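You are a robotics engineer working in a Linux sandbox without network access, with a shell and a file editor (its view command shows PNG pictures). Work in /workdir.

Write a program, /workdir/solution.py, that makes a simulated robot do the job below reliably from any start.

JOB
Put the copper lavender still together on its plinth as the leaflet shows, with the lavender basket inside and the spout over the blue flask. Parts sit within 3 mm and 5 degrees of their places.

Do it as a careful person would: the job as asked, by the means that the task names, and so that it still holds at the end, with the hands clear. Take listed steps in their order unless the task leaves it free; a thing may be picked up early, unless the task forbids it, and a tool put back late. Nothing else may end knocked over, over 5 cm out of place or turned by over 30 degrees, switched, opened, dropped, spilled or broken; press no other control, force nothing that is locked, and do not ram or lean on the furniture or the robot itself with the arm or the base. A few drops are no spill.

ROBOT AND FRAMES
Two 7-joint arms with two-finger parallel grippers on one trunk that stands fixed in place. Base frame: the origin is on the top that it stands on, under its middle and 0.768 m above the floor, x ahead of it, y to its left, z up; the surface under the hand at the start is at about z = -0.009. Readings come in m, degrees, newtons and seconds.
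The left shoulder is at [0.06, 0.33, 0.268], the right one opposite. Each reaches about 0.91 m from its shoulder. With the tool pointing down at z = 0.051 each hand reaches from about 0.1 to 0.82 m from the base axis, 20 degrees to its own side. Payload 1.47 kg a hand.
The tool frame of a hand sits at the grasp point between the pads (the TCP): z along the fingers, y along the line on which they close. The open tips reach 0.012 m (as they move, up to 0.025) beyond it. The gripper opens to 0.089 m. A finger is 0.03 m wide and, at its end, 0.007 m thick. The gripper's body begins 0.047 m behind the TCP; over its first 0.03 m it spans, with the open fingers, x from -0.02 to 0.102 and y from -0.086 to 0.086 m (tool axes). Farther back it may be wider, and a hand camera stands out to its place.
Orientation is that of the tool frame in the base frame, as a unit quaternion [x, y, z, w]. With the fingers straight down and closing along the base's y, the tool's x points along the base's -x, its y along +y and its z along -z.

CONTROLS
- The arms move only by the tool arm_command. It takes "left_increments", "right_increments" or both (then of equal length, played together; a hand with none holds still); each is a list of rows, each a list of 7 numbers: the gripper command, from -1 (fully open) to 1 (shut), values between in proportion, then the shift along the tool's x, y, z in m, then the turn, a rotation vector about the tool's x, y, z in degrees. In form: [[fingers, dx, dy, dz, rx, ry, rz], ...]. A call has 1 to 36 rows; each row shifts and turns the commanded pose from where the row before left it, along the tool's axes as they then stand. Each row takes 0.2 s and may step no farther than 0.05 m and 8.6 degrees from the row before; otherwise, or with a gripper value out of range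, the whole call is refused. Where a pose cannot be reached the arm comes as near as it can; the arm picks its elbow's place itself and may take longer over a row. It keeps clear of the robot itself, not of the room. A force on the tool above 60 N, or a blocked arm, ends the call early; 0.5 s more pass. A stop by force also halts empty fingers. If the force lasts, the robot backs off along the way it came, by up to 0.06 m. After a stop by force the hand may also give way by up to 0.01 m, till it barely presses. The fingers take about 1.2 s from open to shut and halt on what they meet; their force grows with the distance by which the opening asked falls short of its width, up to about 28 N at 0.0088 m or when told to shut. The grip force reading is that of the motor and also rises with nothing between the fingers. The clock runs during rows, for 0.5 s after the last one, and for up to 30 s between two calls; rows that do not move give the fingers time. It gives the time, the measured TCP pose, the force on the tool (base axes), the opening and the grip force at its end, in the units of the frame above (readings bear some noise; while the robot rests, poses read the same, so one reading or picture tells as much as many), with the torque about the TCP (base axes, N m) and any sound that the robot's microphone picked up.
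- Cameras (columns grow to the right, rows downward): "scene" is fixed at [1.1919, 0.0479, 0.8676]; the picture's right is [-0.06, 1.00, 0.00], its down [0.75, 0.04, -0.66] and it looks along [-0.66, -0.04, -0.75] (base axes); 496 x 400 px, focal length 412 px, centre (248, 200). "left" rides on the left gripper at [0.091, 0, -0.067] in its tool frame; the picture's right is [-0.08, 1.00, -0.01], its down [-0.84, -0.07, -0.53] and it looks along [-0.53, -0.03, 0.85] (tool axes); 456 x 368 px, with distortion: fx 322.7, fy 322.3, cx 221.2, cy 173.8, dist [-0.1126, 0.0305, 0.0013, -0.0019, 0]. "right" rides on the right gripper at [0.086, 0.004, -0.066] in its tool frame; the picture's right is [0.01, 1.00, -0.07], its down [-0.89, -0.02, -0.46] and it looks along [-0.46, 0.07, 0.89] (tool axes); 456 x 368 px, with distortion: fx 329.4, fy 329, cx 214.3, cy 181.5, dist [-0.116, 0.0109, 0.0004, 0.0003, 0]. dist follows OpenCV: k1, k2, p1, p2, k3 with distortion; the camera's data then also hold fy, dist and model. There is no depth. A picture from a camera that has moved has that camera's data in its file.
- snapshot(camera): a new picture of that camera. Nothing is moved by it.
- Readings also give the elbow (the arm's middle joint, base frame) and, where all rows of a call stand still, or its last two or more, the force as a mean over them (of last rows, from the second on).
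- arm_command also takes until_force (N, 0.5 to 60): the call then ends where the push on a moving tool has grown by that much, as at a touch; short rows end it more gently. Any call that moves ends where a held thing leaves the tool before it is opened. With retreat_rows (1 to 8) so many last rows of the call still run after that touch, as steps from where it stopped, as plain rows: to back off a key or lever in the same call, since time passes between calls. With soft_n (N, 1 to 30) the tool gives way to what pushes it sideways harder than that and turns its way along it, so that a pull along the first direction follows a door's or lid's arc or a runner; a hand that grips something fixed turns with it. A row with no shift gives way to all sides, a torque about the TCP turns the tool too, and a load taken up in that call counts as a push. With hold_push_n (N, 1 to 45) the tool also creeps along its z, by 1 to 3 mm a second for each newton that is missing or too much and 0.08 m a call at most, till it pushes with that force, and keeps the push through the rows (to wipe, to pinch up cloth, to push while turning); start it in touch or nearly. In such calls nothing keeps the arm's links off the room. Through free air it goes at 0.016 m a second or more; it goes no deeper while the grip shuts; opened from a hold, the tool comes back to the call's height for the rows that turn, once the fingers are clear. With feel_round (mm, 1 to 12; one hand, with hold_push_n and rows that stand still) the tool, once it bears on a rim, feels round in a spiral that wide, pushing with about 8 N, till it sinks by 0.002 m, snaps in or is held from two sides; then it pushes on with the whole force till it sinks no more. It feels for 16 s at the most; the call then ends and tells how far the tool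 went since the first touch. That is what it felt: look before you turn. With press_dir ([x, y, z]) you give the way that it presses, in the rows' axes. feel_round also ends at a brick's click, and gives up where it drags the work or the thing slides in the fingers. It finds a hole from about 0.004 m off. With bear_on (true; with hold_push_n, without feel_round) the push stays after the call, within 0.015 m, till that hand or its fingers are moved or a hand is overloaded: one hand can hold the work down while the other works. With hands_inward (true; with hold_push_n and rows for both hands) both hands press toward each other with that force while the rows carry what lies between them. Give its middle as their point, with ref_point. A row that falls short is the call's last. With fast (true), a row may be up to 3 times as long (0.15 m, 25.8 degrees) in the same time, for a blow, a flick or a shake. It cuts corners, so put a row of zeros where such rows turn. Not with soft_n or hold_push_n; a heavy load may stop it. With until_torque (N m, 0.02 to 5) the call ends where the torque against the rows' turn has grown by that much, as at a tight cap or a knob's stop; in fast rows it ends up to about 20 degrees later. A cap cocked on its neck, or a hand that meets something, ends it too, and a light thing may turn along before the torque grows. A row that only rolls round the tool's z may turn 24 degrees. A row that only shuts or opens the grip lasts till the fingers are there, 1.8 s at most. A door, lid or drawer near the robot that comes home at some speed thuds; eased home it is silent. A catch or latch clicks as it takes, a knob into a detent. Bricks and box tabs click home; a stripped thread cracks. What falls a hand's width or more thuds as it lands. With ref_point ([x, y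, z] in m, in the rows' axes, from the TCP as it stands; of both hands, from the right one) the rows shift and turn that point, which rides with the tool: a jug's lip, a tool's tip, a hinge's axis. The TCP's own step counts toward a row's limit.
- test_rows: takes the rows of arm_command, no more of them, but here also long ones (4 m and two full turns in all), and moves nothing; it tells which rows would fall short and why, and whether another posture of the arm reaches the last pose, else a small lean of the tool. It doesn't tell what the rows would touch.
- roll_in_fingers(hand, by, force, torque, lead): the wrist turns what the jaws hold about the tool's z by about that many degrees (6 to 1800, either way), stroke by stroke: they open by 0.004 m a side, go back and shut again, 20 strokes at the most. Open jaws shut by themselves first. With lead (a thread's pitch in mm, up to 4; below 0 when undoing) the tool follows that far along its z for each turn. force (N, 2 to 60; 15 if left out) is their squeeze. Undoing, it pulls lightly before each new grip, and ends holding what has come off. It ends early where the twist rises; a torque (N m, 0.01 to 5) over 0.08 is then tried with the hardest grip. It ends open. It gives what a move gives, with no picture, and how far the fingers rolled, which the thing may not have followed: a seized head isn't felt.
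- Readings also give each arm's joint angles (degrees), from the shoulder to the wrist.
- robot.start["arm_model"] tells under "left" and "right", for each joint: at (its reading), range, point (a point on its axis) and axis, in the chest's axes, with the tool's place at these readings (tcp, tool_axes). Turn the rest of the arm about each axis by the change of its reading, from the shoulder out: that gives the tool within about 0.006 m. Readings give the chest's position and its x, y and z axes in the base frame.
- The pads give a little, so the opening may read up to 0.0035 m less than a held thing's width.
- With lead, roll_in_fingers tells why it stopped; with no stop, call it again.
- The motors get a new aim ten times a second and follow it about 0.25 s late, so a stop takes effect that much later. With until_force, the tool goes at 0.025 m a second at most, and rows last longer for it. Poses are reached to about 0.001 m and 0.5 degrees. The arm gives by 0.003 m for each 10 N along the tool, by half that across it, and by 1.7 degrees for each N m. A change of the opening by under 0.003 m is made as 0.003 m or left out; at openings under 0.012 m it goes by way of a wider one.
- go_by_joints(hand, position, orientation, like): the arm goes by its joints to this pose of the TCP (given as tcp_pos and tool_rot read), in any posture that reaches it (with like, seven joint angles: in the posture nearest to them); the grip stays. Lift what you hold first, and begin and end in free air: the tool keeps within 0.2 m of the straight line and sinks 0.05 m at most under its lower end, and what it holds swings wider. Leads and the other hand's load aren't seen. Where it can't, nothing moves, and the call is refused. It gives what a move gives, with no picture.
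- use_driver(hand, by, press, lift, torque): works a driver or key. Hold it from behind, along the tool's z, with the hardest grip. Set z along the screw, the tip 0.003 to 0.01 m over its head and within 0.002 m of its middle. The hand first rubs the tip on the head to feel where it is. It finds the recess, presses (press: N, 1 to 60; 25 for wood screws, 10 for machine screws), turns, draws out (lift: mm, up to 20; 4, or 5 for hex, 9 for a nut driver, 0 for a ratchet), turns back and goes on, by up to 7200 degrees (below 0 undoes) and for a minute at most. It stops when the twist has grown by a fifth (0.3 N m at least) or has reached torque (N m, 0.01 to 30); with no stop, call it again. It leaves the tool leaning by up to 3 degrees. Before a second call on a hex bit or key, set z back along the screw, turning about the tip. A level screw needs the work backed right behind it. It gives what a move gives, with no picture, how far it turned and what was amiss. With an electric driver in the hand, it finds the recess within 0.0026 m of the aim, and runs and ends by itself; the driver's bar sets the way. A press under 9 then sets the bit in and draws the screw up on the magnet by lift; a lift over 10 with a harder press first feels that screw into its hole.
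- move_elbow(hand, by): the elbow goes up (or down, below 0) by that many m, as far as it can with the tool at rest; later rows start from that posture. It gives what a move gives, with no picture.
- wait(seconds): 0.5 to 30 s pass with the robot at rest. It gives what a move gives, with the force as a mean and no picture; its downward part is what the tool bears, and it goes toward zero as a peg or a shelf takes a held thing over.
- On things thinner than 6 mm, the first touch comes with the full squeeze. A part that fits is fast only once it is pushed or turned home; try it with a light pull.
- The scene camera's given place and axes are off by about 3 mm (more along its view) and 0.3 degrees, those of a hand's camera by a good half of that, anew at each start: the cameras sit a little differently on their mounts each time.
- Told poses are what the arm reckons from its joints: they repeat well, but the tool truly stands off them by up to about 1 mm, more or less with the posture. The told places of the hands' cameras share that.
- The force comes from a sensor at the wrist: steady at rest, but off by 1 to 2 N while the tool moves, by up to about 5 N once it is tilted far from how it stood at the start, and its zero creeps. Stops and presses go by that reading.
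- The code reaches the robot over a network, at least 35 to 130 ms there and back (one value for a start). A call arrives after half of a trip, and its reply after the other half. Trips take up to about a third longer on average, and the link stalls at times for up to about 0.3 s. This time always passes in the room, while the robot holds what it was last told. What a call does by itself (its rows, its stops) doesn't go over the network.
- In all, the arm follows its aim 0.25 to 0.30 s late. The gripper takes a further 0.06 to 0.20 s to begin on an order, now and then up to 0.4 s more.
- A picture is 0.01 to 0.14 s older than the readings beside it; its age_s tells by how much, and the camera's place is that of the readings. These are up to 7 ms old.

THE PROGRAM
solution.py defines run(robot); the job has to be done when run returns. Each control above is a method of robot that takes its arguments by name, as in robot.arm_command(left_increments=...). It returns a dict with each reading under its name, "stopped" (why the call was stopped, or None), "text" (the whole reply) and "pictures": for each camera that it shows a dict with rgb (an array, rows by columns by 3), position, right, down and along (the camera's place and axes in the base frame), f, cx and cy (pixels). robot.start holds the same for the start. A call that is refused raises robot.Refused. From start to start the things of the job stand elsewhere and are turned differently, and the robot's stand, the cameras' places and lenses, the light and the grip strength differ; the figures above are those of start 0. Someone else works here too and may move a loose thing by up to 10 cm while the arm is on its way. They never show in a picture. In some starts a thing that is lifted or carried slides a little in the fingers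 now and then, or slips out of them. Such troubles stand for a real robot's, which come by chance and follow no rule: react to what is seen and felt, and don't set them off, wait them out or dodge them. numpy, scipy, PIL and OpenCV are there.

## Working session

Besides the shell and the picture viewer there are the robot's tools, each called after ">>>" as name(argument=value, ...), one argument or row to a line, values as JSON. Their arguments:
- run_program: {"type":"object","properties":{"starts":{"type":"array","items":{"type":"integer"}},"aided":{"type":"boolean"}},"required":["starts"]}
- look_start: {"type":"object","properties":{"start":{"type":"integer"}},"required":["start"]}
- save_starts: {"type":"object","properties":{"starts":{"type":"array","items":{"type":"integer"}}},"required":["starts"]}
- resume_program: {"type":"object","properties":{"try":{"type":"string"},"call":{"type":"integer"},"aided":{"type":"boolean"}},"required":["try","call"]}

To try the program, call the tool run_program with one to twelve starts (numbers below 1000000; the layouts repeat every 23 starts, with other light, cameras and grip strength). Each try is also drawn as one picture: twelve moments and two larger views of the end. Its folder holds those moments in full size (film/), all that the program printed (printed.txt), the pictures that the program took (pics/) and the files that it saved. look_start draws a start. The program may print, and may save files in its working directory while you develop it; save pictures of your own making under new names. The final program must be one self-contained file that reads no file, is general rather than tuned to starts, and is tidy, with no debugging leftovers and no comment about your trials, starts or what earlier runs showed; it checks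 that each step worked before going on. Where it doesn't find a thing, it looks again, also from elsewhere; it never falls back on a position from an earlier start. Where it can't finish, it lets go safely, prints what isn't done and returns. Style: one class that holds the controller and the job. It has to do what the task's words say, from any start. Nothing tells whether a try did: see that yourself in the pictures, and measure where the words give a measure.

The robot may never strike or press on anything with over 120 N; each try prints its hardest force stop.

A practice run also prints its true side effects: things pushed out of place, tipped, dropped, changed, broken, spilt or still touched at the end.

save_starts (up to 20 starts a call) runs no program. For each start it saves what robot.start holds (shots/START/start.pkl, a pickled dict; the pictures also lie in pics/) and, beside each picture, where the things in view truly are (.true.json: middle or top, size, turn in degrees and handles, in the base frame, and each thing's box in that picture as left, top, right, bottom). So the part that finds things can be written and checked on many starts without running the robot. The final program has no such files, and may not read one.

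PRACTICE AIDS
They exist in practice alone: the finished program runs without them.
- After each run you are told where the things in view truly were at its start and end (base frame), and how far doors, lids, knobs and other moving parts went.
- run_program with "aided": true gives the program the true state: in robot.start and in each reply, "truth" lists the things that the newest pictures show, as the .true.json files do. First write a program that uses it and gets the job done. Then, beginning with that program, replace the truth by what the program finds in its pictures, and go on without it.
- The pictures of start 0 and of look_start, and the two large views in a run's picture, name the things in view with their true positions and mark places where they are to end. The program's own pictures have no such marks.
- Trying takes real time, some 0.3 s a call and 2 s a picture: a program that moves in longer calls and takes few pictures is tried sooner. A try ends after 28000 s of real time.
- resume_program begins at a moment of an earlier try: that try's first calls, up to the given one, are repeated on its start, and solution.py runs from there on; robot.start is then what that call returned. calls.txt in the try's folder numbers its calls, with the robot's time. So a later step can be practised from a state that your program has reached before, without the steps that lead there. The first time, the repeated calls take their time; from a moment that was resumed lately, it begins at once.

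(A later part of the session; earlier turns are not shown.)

View /workdir/runs/018_start67/film.png

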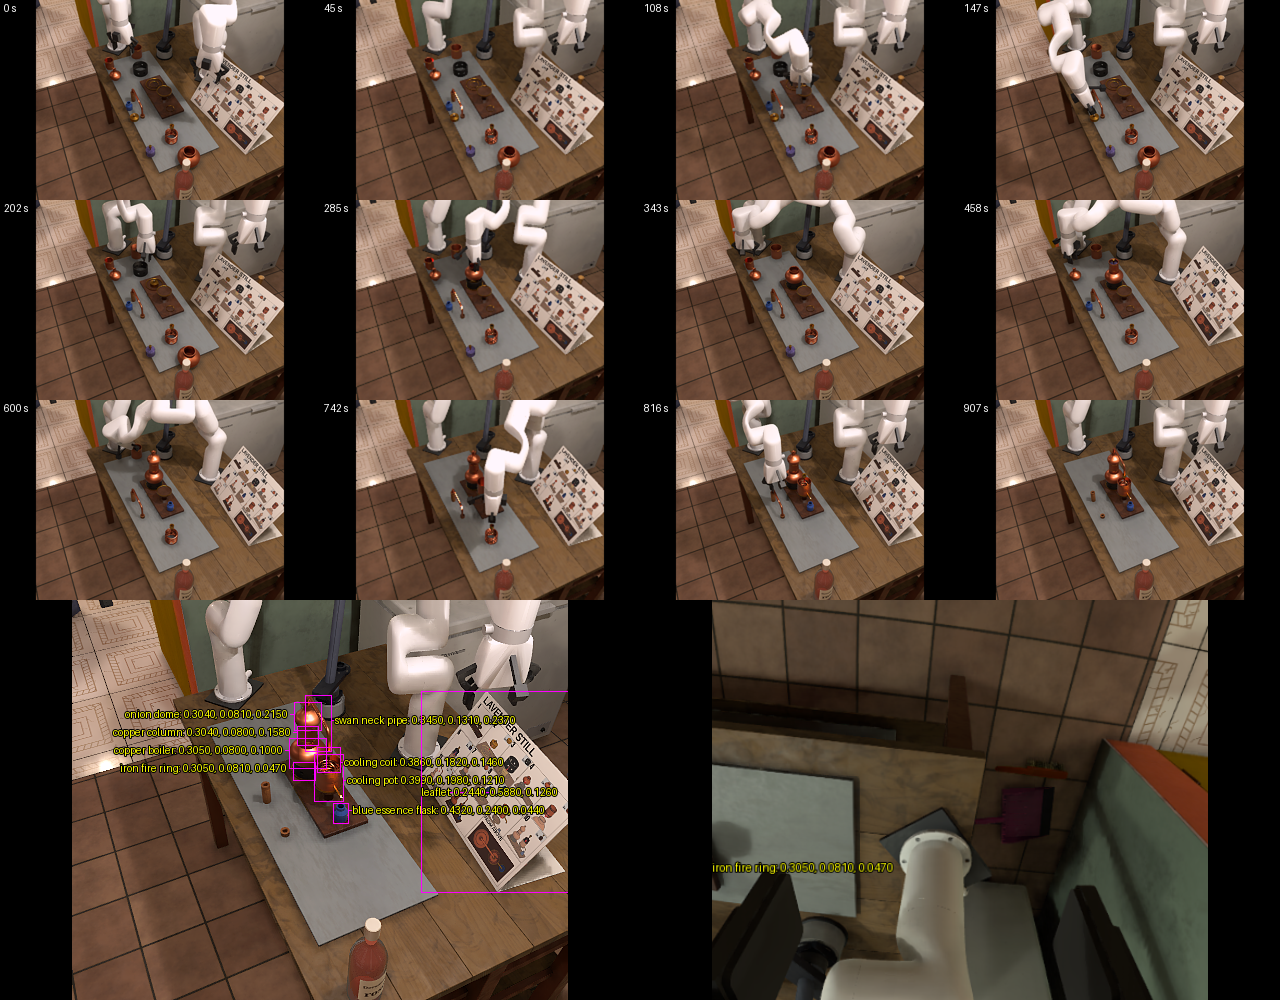

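```bash
cd /workdir/dev && export OMP_NUM_THREADS=1 && python3 near.py 0.03 018_start67; python3 dig.py 018_start67 | head -80; cat near.py
```

```text
018_start67 leaflet err [25. -9.  4. 31. -1.]
   266.2 134 arm_command [31] ['pick:boiler', 'send:left'] ['left_increments'] left [-34.  35.  32.  86. -20.  64. -68.] 2 25
   271.1 138 arm_command [14] ['pick:boiler', 'lower:left', 'send:left'] ['left left [-33.  40.  29.  90. -22.  56. -66.] 2 19
   277.6 144 arm_command [4] ['pick:boiler', 'send:left'] ['left_increments'] left [-33.  38.  30.  89. -21.  59. -67.] 2 22
   398.7 220 arm_command [12] ['inspect:basket', 'send:left'] ['left_increments left [-2. 35. -6. 80. 19. 66. 86.] 2 28
   402.9 223 arm_command [4] ['pick:basket', 'send:left'] ['left_increments'] left [10. 41. -6. 72.  4. 68. 82.] 1 13
   407.7 227 arm_command [14] ['pick:basket', 'lower:left', 'send:left'] ['left left [10. 45. -6. 77.  5. 59. 81.] 1 8
   414.0 233 arm_command [4] ['pick:basket', 'send:left'] ['left_increments'] left [10. 42. -6. 76.  4. 62. 81.] 1 11
== 018_start67
[123s v16] lift_elbow:right still 0.09 [2.6 -31.3 -25.3 110.5 -12.9 98.1 13.8]
[227s v29] lower:right 8.9
[296s v37] lower:left 8.3
[370s v45] lower:left 9.0
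[377s v45] lift_elbow:left still 0.10 [6.2 -32.4 -27.6 110.7 -14.3 98.5 15.4]
[430s v53] lower:left 8.7
[483s v61] lower:left 9.9
[536s v69] lower:left 8.6
[571s v73] lift_elbow:right still 0.09 [106.1 -56.1 12. 141.7 4.8 95.9 -67.1]
[572s v74] choose_grasp:cooling pot goals 1 cost inf
[620s v78] lower:left 16.6
[674s v84] see_held:cooling pot err [-2.9 -0.4 -0.2] tilt 0.2/0 dyaw -0.2 grip [0.1 -0.1 56.6] [-150.2 -0.3 0.1] w 70.9 q [73. 60. 58.]
[704s v85] lower:left 9.4
... 4 more
[907s v116] work: placed 10
"""closest approach of the true arm posture (ends of calls) to the leaflet"""
from lab import *
import re
def calls(run):
    for l in open(f'/workdir/runs/{run}/replies.txt'):
        m=re.search(r'time: ([\d.]+)',l)
        if m: yield l.split(' stopped')[0],float(m.group(1)),{h:np.array(eval(re.search(h+r'_joint angles: (\[.*?\])',l).group(1))) for h in HANDS}
if __name__=='__main__':
  for run in sys.argv[2:]:
    b,R=at(run,14); L=tpose(R[14]['truth']['leaflet']); tree=cKDTree(b.points_of('leaflet',L)); last={h:0 for h in HANDS}
    print(run,'leaflet err',err(b,'leaflet',b.poses['leaflet'],R[14]['truth']).round() if 'leaflet' in b.poses else None)
    for head,t,J in calls(run):
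        for h in HANDS:
            if np.abs(J[h]-last[h]).max()<2: continue
            last[h]=J[h]; B=arm_balls(b.arms[h],J[h])[0]; g=tree.query(B[:,:3])[0]-B[:,3]
            if g[2:].min()<float(sys.argv[1]): print('  ',t,head[:70],h,J[h].round(),g.argmin(),round(g.min()*1000))
```

```bash
cd /workdir && wc -l src/*.py && cat src/40_class.py
```

```text
    93 src/00_head.py
   389 src/10_shapes.py
   120 src/20_pictures.py
   136 src/30_arm.py
   515 src/40_class.py
   136 src/41_seeing.py
   187 src/42_finding.py
   231 src/43_track.py
   267 src/45_job.py
  2074 total
class StillBuilder:
    """Drives the robot and does the job."""

    def __init__(self, robot):
        self.robot = robot
        self.reading = robot.start
        chest = frame(self.reading["chest position"], np.array(self.reading["chest axes"]).T)
        self.arms = {hand: arm_from(robot.start["arm_model"][hand], chest, hand) for hand in HANDS}
        self.trunk = np.array(MAST + [(*arm.shoulder[:2], height, 0.079) for arm in self.arms.values()
                                      for height in np.arange(0, 0.3, 0.04)])
        self.fingers = dict.fromkeys(HANDS, -1.0)
        self.mount_fix = {camera: np.eye(4) for camera in (*HANDS, "scene")}
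        self.mounts = {}
        self.casts = dict.fromkeys(self.mount_fix, np.array([0, -0.1, 4.8]))
        self.scale = np.ones(2)
        self.poses = {}
        self.last_seen = {}
        self.decoys = []
        self.placed = []
        self.seated = set()
        self.moves = Counter()
        self.shunned = []
        self.chance = np.random.default_rng(0)
        self.doubted = np.eye(4)
        self.shaken = False
        self.held = None

    # ------------------------------------------------------------ controller

    def tool(self, hand):
        return frame(self.reading[hand + "_tcp_pos"],
                     Rotation.from_quat(self.reading[hand + "_tool_rot"]).as_matrix())

    def opening(self, hand):
        return self.reading[hand + "_gripper_width"]

    def joints(self, hand):
        return unflipped(np.array(self.reading[hand + "_joint angles"]))

    def force(self, hand):
        return np.array(self.reading[hand + "_contact_force"])

    def send(self, hand, rows, **options):
        """Plays rows of shifts and turns; tells whether they were stopped or fell short."""
        rows = [[self.fingers[hand], *map(float, row)] for row in rows]
        for first in range(0, len(rows), 36):
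            self.note(self.robot.arm_command(**{hand + "_increments": rows[first:first + 36]}, **options))
            if self.reading["stopped"] or "out of reach" in self.reading["text"]:
                return True
        return False

    def note(self, reading):
        """Takes in a reading, listening for falls and feeling whether the load is still there."""
        self.reading, held = reading, self.held
        self.shaken |= "thud" in reading["text"]
        if held and ("left the tool" in (reading["stopped"] or "")
                     or self.opening(held.hand) < 0.4 * held.width):
            self.poses[held.name] = self.tool(held.hand) @ held.grip
            self.lose(held.name)
            self.held, self.shaken = None, True
            raise Mishap(f"the {held.name} slipped out of the fingers")

    def drive(self, hand, tools, pace=0.04, **options):
        """Takes the tool through the poses, at most pace a row; tells whether it ended early."""
        rows, here = [], self.tool(hand)
        for there in tools:
            shift = there[:3, 3] - here[:3, 3]
            rotvec = Rotation.from_matrix(here[:3, :3].T @ there[:3, :3]).as_rotvec(degrees=True)
            count = int(max(np.linalg.norm(shift) / pace, np.linalg.norm(rotvec) / 8.4)) + 1
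            for k in range(count):
                axes = here[:3, :3] @ Rotation.from_rotvec(rotvec * k / count, degrees=True).as_matrix()
                rows.append(np.r_[shift @ axes, rotvec] / count)
            here = there
        return self.send(hand, rows, **options)

    def rest(self, hand):
        """Stands still for a moment, while the fingers get to their opening."""
        self.send(hand, np.zeros((2, 6)))

    def set_fingers(self, hand, opening):
        self.fingers[hand] = float(np.clip(1 - 2 * opening / FULL_OPENING, -1, 1))

    def settle_at(self, hand, tool):
        """Trims the tool onto a pose close by, unless it comes to bear on something."""
        force = self.force(hand)
        for _ in range(4):
            here = self.tool(hand)
            there = np.linalg.norm((here - tool)[:3, 3]) < 0.3 * MM and angle_between(here, tool) < 0.25
            if there or np.linalg.norm(self.force(hand) - force) > 3:
                return
            self.drive(hand, [tool], pace=0.01)

    def go_by_joints(self, hand, tool):
        """Leaves the way to a pose high above the work to the robot."""
        with suppress(self.robot.Refused):
            self.note(self.robot.go_by_joints(
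                hand=hand, position=tool[:3, 3].tolist(),
                orientation=Rotation.from_matrix(tool[:3, :3]).as_quat().tolist(),
                like=solve(self.arms[hand], [tool])[0][0].tolist()))

    def travel(self, hand, tool):
        """Takes a hand through free air to a pose, clear of all that is known."""
        for attempt in range(3):
            if attempt:
                self.swing_over(hand, tool if attempt == 1 else parking(hand))
            self.follow(hand, self.route(hand, tool))
            if self.arrived(hand, tool):
                return
            if "force" in (self.reading["stopped"] or ""):
                self.shaken = True
                break
        self.shunned.append((hand, tool))
        raise Mishap(f"the {hand} hand did not get to its pose")

    def follow(self, hand, tools):
        """Drives along a way, pausing to lift the elbow before it sags towards anything."""
        arm, gaps_at = self.arms[hand], self.clearance(hand)
        while len(tools):
            postures = [self.joints(hand)]
            for tool in tools:
                postures.append(solve(arm, [tool], postures[-1])[0][0])
            sagging = gaps_at(tools, postures[1:]) < gaps_at(tools, solve(arm, tools)[0]) - 3 * MM
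            count = max(np.argmax([*sagging, True]), 2)
            if self.drive(hand, tools[:count], pace=0.049):
                return
            self.lift_elbow(hand)
            tools = tools[count:]

    def swing_over(self, hand, tool):
        """Takes a hand up and across to above a pose, into the posture that the plans count on."""
        arm = self.arms[hand]
        height = ABOVE_ALL + (0.12 if self.held and self.held.hand == hand else 0)
        up = self.raised(hand, self.tool(hand), self.joints(hand), height)[0]
        over = self.raised(hand, tool, solve(arm, [tool])[0][0], height)[0]
        self.drive(hand, self.route(hand, up) if self.poses else [up])
        if min(self.tool(hand)[2, 3], over[2, 3]) > height - 0.03 or not self.poses:
            self.go_by_joints(hand, over)

    def lift_elbow(self, hand):
        arm = self.arms[hand]
        planned = forward(arm, solve(arm, [self.tool(hand)])[0])[1][0, 3]
        if planned[2] - self.reading[hand + "_elbow"][2] > 0.01:
            with suppress(self.robot.Refused):
                self.note(self.robot.move_elbow(hand=hand, by=0.3))

    def bad_record(self, hand, tools):
        """A cost for poses like those at which this hand has already failed."""
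        cost = np.zeros(len(tools))
        for failed in (tool for culprit, tool in self.shunned if culprit == hand):
            cost += 4 * ((np.linalg.norm(tools[:, :3, 3] - failed[:3, 3], axis=1) < 0.1)
                         & (np.sum(tools[:, :3, :3] * failed[:3, :3], (1, 2)) > 2.7))
        return cost

    def arrived(self, hand, tool):
        here = self.tool(hand)
        return np.linalg.norm((here - tool)[:3, 3]) < 4 * MM and angle_between(here, tool) < 2

    def park(self, hand):
        if not self.arrived(hand, parking(hand)):
            self.travel(hand, parking(hand))
            if abs(self.reading[hand + "_joint angles"][2]) > 15:
                self.go_by_joints(hand, parking(hand))

    def snapshot(self, camera):
        return self.make_view(camera, self.robot.snapshot(camera=camera)["pictures"][camera])

    # ------------------------------------------------------------ planning

    def points_of(self, name, pose):
        return moved(pose @ self.size_of(name), SKINS[name][0])

    def on_station(self, place):
        """The upright pose at a place given in the station's nominal mm."""
        return self.poses["station"] @ frame(moved(self.size_of("station"), place))

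    def resting(self, name, attitude, spots):
        """The poses of a thing that is turned that way and rests on each of the spots."""
        foot = [*self.middle(name, attitude)[:2], self.points_of(name, attitude)[:, 2].min()]
        poses = np.tile(attitude, (len(spots), 1, 1))
        poses[:, :3, 3] = np.reshape(spots, (-1, 3)) - foot
        return poses

    def table_height(self):
        return self.on_station(BOARD.low)[2, 3]

    def in_station(self, points):
        return moved(inverse(self.poses["station"] @ self.size_of("station")), points)

    def intrusion(self, tools):
        """How deep each pose takes a hand into the space round the board, where other things stand."""
        reach = 0.1 if self.held else 0.02
        corners = np.array([(0, 0.05, reach), (0, -0.05, reach), (0.12, 0, -0.05), (0, 0, -0.12),
                            (0, 0, -0.25)])
        points = corners @ tools[:, :3, :3].transpose(0, 2, 1) + tools[:, None, :3, 3]
        tallest = np.interp(beyond(BOARD, self.in_station(points)), (35, 60, 120), (0, 0.19, 0.28))
        return np.maximum(tallest - points[..., 2] + [0, 0, 0, 0.05, 0.06], 0).max(1)

    def surroundings(self, hand, without=None, alone=False):
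        """What a hand has to keep clear of: the things as points and the robot as balls.

        With alone, the other arm is taken to be parked.
        """
        skipped = (without, self.held and self.held.name)
        points = np.vstack([self.points_of(name, pose) for name, pose in self.poses.items()
                            if name not in skipped])
        other = other_hand(hand)
        tool = parking(other) if alone else self.tool(other)
        joints = solve(self.arms[other], [tool])[0] if alone else self.joints(other)
        balls = np.vstack([self.trunk, arm_balls(self.arms[other], joints)[0] + [0, 0, 0, ARMS_APART],
                           [*moved(tool, (0.02, 0, -0.07)), 0.11 + ARMS_APART]])
        return SimpleNamespace(tree=cKDTree(points), balls=balls)

    def gaps(self, hand, tools, joints, opening, around, load=None, far=0.04):
        """For each pose, how far the hand, its load and the arm are from anything, up to far."""
        tools = np.asarray(tools)
        points = hand_skin(round(opening / MM))
        if load is not None:
            points = np.vstack([points, load])
        points = points @ tools[:, :3, :3].transpose(0, 2, 1) + tools[:, None, :3, 3]
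        links = arm_balls(self.arms[hand], joints)
        centres, radii = links[..., :3], links[..., 3]
        link_gaps = around.tree.query(centres, distance_upper_bound=0.16)[0] - radii
        return np.min(np.broadcast_arrays(
            far, around.tree.query(points, distance_upper_bound=far)[0].min(1),
            points[..., 2].min(1) - self.table_height(),
            ball_gap(points[:, ::5], around.balls).min(1) / 2,
            link_gaps[:, :4].min(1) + 0.03, link_gaps[:, 4:].min(1) / 2,
            (ball_gap(centres, around.balls) - radii)[:, 8:].min(1) / 2), axis=0)

    def raised(self, hand, tool, joints, height, aside=(0, 0)):
        """The pose and joints nearest to these with the TCP at least that high, and so far aside."""
        if tool[2, 3] >= height and not any(aside):
            return tool, joints
        arm, shift = self.arms[hand], np.r_[aside, max(height - tool[2, 3], 0)]
        inward = unit((arm.shoulder - tool[:3, 3]) * [1, 1, 0])
        tools = [frame(shift + inward * pull) @ tool for pull in sorted(np.arange(-0.2, 0.3, 0.02), key=abs)]
        solved, reached = solve(arm, tools, joints)
        best = np.argmin(np.where(reached, strain(solved) + 0.3 * np.arange(len(tools)), np.inf))
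        return (tools[best], solved[best]) if reached[best] else (tool, joints)

    def leg(self, hand, start, end):
        """Poses a row apart between two (pose, joints), on a straight line if the arm can."""
        arm, (here, first), (there, last) = self.arms[hand], start, end
        pace, spin = (0.03, 7.0) if self.held else (0.042, 8.0)
        curve_poses = forward(arm, np.linspace(first, last, 9))[0]
        turned = sum(map(angle_between, curve_poses, curve_poses[1:]))
        count = int(max(np.linalg.norm((there - here)[:3, 3]) / pace, turned / spin)) + 1
        joints = np.linspace(first, last, count + 1)[1:]
        tools = forward(arm, joints)[0]
        tools[-1] = there
        straight = tools.copy()
        straight[:, :3, 3] = np.linspace(here[:3, 3], there[:3, 3], count + 1)[1:]
        solved, reached = solve(arm, straight, joints)
        return (straight, solved) if reached.all() else (tools, joints)

    def ways(self, hand, start, end):
        """Poses and joints along ways between two (pose, joints): low ones first, then detours."""
        ends = np.array([start[0], end[0]])
        lowest = ends[:, 2, 3].min()
        shapes = [(height, (0, 0), (0, 0)) for height in np.arange(lowest, lowest + 0.45, 0.035)]
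        for height in np.linspace(lowest, 0.5, 90):
            backwards = -ends[:, :2, 2] * np.clip(height - ends[:, 2:3, 3], 0, 0.3)
            slanted, scattered = self.chance.integers(2, size=(2, 2, 1))
            shapes.append((height, *self.chance.normal(slanted * backwards, scattered * 0.06)))
        for height, first, last in shapes:
            stops = [start, self.raised(hand, *start, height, first), self.raised(hand, *end, height, last), end]
            legs = [self.leg(hand, a, b) for a, b in zip(stops, stops[1:]) if a[0] is not b[0]]
            yield [np.concatenate([[origin], *column]) for origin, column in zip(start, zip(*legs))]

    def clearance(self, hand):
        """A function that gives the gaps at rows of poses and joints, for a hand as it is now."""
        around, load = self.surroundings(hand), None
        opening = max(self.opening(hand), (1 - self.fingers[hand]) * FULL_OPENING / 2)
        if self.held and self.held.hand == hand:
            load = self.points_of(self.held.name, self.held.grip)[::3]
        return lambda tools, joints: self.gaps(hand, tools, joints, opening, around, load, 0.025)

    def route(self, hand, tool):
        """The poses along the lowest clear way to a pose; none if there is no such way."""
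        (joints,), (reached,) = solve(self.arms[hand], [tool])
        if not reached:
            return []
        gaps_at, ends = self.clearance(hand), np.array([self.tool(hand), tool])
        end_gaps = gaps_at(ends, [self.joints(hand), joints])
        pardon = max(2 * MM - end_gaps[0], 0)

        def room(tools, postures):
            """The gap at each pose as a share of the gap wanted, which is less near a tight end."""
            from_ends = np.linalg.norm(tools[:, None, :3, 3] - ends[:, :3, 3], axis=2)
            wanted = np.clip(np.min(0.8 * end_gaps + 0.12 * from_ends, 1), 0.002, 0.022)
            granted = np.max(self.intrusion(ends) * (from_ends < 0.2), 1) + 0.02
            gaps = gaps_at(tools, postures) + pardon * np.maximum(1 - from_ends[:, 0] / 0.1, 0)
            return np.minimum(gaps / wanted, 1) - 3 * (self.intrusion(tools) - granted).clip(0, 0.12), gaps

        best = (0.35, [])
        for count, way in enumerate(self.ways(hand, (ends[0], self.joints(hand)), (tool, joints))):
            shares, gaps = room(*way)
            tight = np.flatnonzero(gaps[:-1] + gaps[1:] < 0.045)
            if shares.min() > best[0] and len(tight):
                between = [np.concatenate(np.linspace(row[tight], row[tight + 1], 5)[1:-1]) for row in way]
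                shares = np.r_[shares, room(*between)[0]]
            best = max(best, (shares.min(), way[0][1:]), key=lambda option: option[0])
            if best[0] > 0.995 - 0.0025 * count:
                break
        return best[1]

    def way_out(self, hand):
        """The poses by which a load leaves its spot: straight up, or backwards from under something."""
        tool, gaps_at = self.tool(hand), self.clearance(hand)
        clear = lifted(tool, 8 * MM)
        ways = [np.linspace(clear, end, 9)[1:] for end in (lifted(clear, APPROACH), backed(clear, APPROACH))]
        up, back = (gaps_at(way, solve(self.arms[hand], way)[0]).min() for way in ways)
        return [clear, ways[1][-1]] if up < 6 * MM and back > up + MM else [lifted(tool, 0.03)]

    def stances(self, hand, target, distance, slant, unlike, along):
        """Costs, tool poses, joints and eyes of the ways in which a hand can look at a point."""
        ways = grid(np.arange(0, 360, 20), slant + np.array([-30, -15, 0, 15, 30]), (1, 1.25, 1.6, 2.1))
        dip = np.degrees(np.arccos(self.mounts[hand][2, 2]))
        tools = np.array([hand_attitude(heading, tip - dip) for heading, tip, _ in ways])
        cameras = tools @ self.mounts[hand]
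        sights = cameras[:, :3, 2]
        eyes = target - distance * ways[:, 2:] * sights
        tools[:, :3, 3] = eyes - cameras[:, :3, 3]
        joints, reached = solve(self.arms[hand], tools)
        cost = (strain(joints) + np.abs(ways[:, 1] - slant) / 25 + 4 * ways[:, 2]
                + np.abs(joints - self.joints(hand)).max(1) / 150 + self.bad_record(hand, tools)
                + 40 * self.intrusion(tools)
                + 1.5 * (not self.arrived(other_hand(hand), parking(other_hand(hand)))))
        for view in unlike:
            likeness = sights @ unit(target - view.pose[:3, 3])
            cost += np.maximum(45 - np.degrees(np.arccos(likeness.clip(-1, 1))), 0) / 8
        if along is not None:
            cost += 8 * np.linalg.norm(sights[:, None] - unit(np.array(along)), axis=2).min(1)
        return [(cost[k], hand, tools[k], joints[k], eyes[k])
                for k in np.flatnonzero(reached & (tools[:, 2, 3] > 0.15))]

    def look(self, target, distance, slant, hands=HANDS, unlike=(), along=None):
        """A picture of a point from a hand, about slant degrees off the vertical.

        It is taken from another side than the views in unlike and, if along is given, as
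        nearly along one of those directions as can be.
        """
        options = [way for hand in hands for way in self.stances(hand, target, distance, slant, unlike, along)]
        around = {hand: self.surroundings(hand, alone=not self.held) for hand in hands}
        best = (np.inf, None, None)
        for cost, hand, tool, joints, eye in sorted(options, key=lambda option: option[0]):
            if cost > best[0]:
                break
            sight = np.linspace(eye, target + 0.075 * unit(eye - target), 12)
            cost += 8 * (around[hand].tree.query(sight)[0].min() < 0.01)
            if cost < best[0] and self.gaps(hand, [tool], joints, FULL_OPENING, around[hand])[0] > 0.025:
                best = (cost, hand, tool)
        _, hand, tool = best
        if not hand:
            raise Mishap("no place was found to look from")
        if not self.held:
            self.park(other_hand(hand))
        if abs(self.reading[hand + "_joint angles"][2]) > TWISTED:
            self.park(hand)
        self.set_fingers(hand, FULL_OPENING)
        self.travel(hand, tool)
        self.rest(hand)
        return self.snapshot(hand)

    def grasps_of(self, name):
        """All grasps of a part: the tool's pose in the part's frame, the widths and a cost."""
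        wide, high = self.scale * MM
        for family in PARTS[name].grips:
            width = family.width * np.linalg.norm(family.askew[:3, 1] * [wide, wide, high])
            opening = min(width + family.spare * MM, FULL_OPENING)
            boxes = hand_boxes(opening)
            leans = np.r_[0:25:5, 30:family.lean + 1:10, family.lean]
            leans = np.unique(np.outer(leans[leans <= family.lean], (-1, 1)))
            for yaw, lean, side in grid(family.yaws, leans, (-1, 1) if family.at[1] else (1,)):
                sine, cosine = np.sin(np.radians(lean)), np.cos(np.radians(lean))
                lacking = family.floor - (family.height - family.depth * cosine - 15.5 * abs(sine))
                aside = np.clip(lacking / max(abs(sine), 1e-6), 0, 8) * np.sign(lean)
                height = family.height + max(lacking - abs(aside * sine), 0)
                tool = (frame((family.at[0] * wide, 0, height * high)) @ family.askew @ hand_attitude(yaw, lean)
                        @ frame((-aside * MM, side * family.at[1] * wide,
                                 family.depth * MM - finger_tip(width))))
                own = self.points_of(name, inverse(tool))[::4, None]
                if not np.any(np.all((own > boxes[:, 0] - 2 * MM) & (own < boxes[:, 1] + 2 * MM), 2)):
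                    yield SimpleNamespace(tool=tool, width=width, wide=opening,
                                          cost=family.cost + abs(lean) / 15 + abs(aside) / 6)

    def choose_grasp(self, name, goals, sink, hands=HANDS, origin=None, suits=None):
        """The best hand, grasp and goal to take a part from where it is to one of the goals."""
        grasps = list(filter(suits, self.grasps_of(name)))
        offsets = np.array([grasp.tool for grasp in grasps])
        picks = (self.poses[name] if origin is None else origin) @ offsets
        puts = np.reshape(goals, (-1, 4, 4)) @ offsets[:, None]
        options = []
        for hand in hands:
            cost = (np.array([grasp.cost for grasp in grasps]) + 12 * self.intrusion(picks)
                    + self.reach_cost(hand, picks) + self.reach_cost(hand, lifted(picks, 0.03))
                    + 0.3 * self.reach_cost(hand, backed(picks, APPROACH)) + self.bad_record(hand, picks))
            usable = np.flatnonzero(np.isfinite(cost))
            if len(usable) and len(goals):
                cost = (cost[usable, None] + self.reach_cost(hand, puts[usable])
                        + self.reach_cost(hand, lifted(puts[usable], sink + HOVER)))
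                options += [(cost[i, k], hand, usable[i], k) for i, k in np.argwhere(np.isfinite(cost))]
        around = {hand: self.surroundings(hand, without=name, alone=True) for hand in hands}
        known = {}

        def crowding(hand, tool, opening):
            key = (hand, round(opening, 3), *tool[:3].round(3).flat)
            if key not in known:
                tools = [backed(tool, distance) for distance in (2 * MM, 0.03, APPROACH)]
                gap = self.gaps(hand, tools, solve(self.arms[hand], tools)[0], opening,
                                around[hand], far=0.02)
                known[key] = np.sum(0.02 / gap - 1) / 1.5 if gap.min() > 2.5 * MM else np.inf
            return known[key]

        best = SimpleNamespace(cost=np.inf)
        for cost, hand, i, k in sorted(options):
            if cost > best.cost or len(known) > (250 if best.cost < np.inf else 2500):
                break
            cost += crowding(hand, picks[i], grasps[i].wide)
            if cost < best.cost:
                cost += crowding(hand, puts[i, k], grasps[i].width + RELEASE)
            if cost < best.cost:
                best = SimpleNamespace(cost=cost, name=name, hand=hand, grasp=grasps[i], goal=goals[k],
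                                       sink=sink, then=None)
        return best

    def reach_cost(self, hand, tools):
        """The arm's strain at each of an array of poses; infinite where it does not reach."""
        flat = tools.reshape(-1, 4, 4)
        _, first, back = np.unique(flat.round(4) + 0.0, axis=0, return_index=True, return_inverse=True)
        joints, reached = solve(self.arms[hand], flat[first])
        return np.where(reached, strain(joints) / 2, np.inf)[back].reshape(tools.shape[:-2])

    def free_spots(self, name, away_from=None):
        """A few handy spots on the board with room to set a part down."""
        spots = self.ground(grid(np.arange(-380, 381, 20), np.arange(-160, 71, 20), [0]))
        things = np.vstack([self.points_of(other, pose) for other, pose in self.poses.items() if other != name])
        standing = things[things[:, 2] > self.poses["station"][2, 3] + 5 * MM]
        own = self.points_of(name, self.poses[name]) - self.middle(name, self.poses[name])
        room = cKDTree(standing[:, :2]).query(spots[:, :2])[0] - np.hypot(*own[:, :2].T).max()
        if away_from:
            room[np.linalg.norm(spots[:, :2] - self.poses[away_from][:2, 3], axis=1) < NEIGHBOURHOOD] = 0
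        cost = (np.linalg.norm(spots - self.place_of(name)[:3, 3], axis=1) - 4 * room.clip(max=0.06)
                + 0.5 * np.linalg.norm(spots - self.poses[name][:3, 3], axis=1))
        chosen = []
        for k in np.argsort(cost):
            if room[k] > 0.015 and all(np.linalg.norm(spots[k] - spot) > 0.09 for spot in chosen):
                chosen.append(spots[k])
        return chosen[:8]

    def plan_aside(self, name, away_from=None):
        """A move that sets a part down on the board, as nearly upright as one grasp allows.

        A part that has to stay on its side is turned with its top towards the robot.
        """
        if name == "pipe":
            return self.choose_grasp(name, [self.on_station(PIPE_REST)], PARTS[name].sink * MM)
        pose, spots = self.poses[name], self.free_spots(name, away_from)
        spin = turn("z", -np.degrees(np.arctan2(pose[2, 1], pose[2, 0])))
        for tilt in (0, 12, 25, 50 if tilt_of(pose) > 125 else tilt_of(pose)):
            yaws = range(0, 360, 30) if tilt <= 50 else (-30, 0, 30)
            goals = [self.resting(name, turn("z", yaw) @ turn("y", -tilt) @ spin, spots) for yaw in yaws]
            plan = self.choose_grasp(name, np.concatenate(goals), 0)
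            if plan.cost < np.inf or tilt_of(pose) < tilt + 10:
                break
        return plan

    def neighbours(self, name):
        """The loose parts close to a part, nearest first."""
        distances = {other: np.linalg.norm((pose - self.poses[name])[:2, 3]) for other, pose in self.poses.items()
                     if other in PARTS and other not in (name, "pipe", *self.placed)}
        return [other for other in sorted(distances, key=distances.get) if distances[other] < NEIGHBOURHOOD]

    def plan_clearing(self, name):
        """A move that takes a loose neighbour away from a part that no hand can get at."""
        for other in self.neighbours(name):
            if other in self.poses and self.inspect(other):
                plan = self.plan_aside(other, away_from=name in self.poses and name)
                if plan.cost < np.inf:
                    return plan
        raise Mishap(f"no way was found to take hold of the {name}")

    def plan_handover(self):
        """A move that takes the fallen pipe by its long leg, for the other hand to take it on."""
        plans = []
        for (giver, lean), yaw in product((("left", 50), ("right", -50)), (0, 180)):
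            meeting = frame(MEETING) @ turn("x", lean) @ turn("z", yaw)
            plan = self.choose_grasp("pipe", [meeting], 0, [giver], suits=to_pass_on)
            plan.then = self.choose_grasp("pipe", [self.aim_for("pipe")], PARTS["pipe"].sink * MM,
                                          [other_hand(giver)], meeting, to_take_over)
            plan.cost += plan.then.cost
            plans.append(plan)
        return min(plans, key=lambda plan: plan.cost)

    def plan_laying(self):
        """A move that lays the fallen pipe down where there is room to take it by its long leg."""
        flat, spots = frame(axes=self.levelled("pipe", self.poses["pipe"])[:3, :3]), self.free_spots("pipe")
        goals = np.concatenate([self.resting("pipe", turn("z", yaw) @ flat, spots) for yaw in range(0, 360, 30)])
        handy = [self.choose_grasp("pipe", goals, 0, [hand], frame(MEETING) @ flat, to_pass_on) for hand in HANDS]
        plan = self.choose_grasp("pipe", [plan.goal for plan in handy if plan.cost < np.inf], 0)
        return plan if plan.cost < np.inf else self.choose_grasp("pipe", goals, 0)

    def plan_move(self, name):
        """The move that takes a part to its seat or, where that is awkward, somewhere handier."""
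        goal = self.aim_for(name)
        goals = [goal @ turn("z", yaw) for yaw in ([0] if name in KEYED else range(0, 360, 15))]
        plan = self.choose_grasp(name, goals, PARTS[name].sink * MM * self.scale[1])
        if plan.cost > 9 or tilt_of(self.poses[name]) > 35:
            aside = self.plan_aside(name)
            if aside.cost < plan.cost + (10 if tilt_of(self.poses[name]) > 35 else -6):
                plan = aside
        if name == "pipe" and plan.cost > 9:
            plan = min(plan, self.plan_handover(), key=lambda plan: plan.cost)
        return self.plan_laying() if name == "pipe" and plan.cost == np.inf else plan
```

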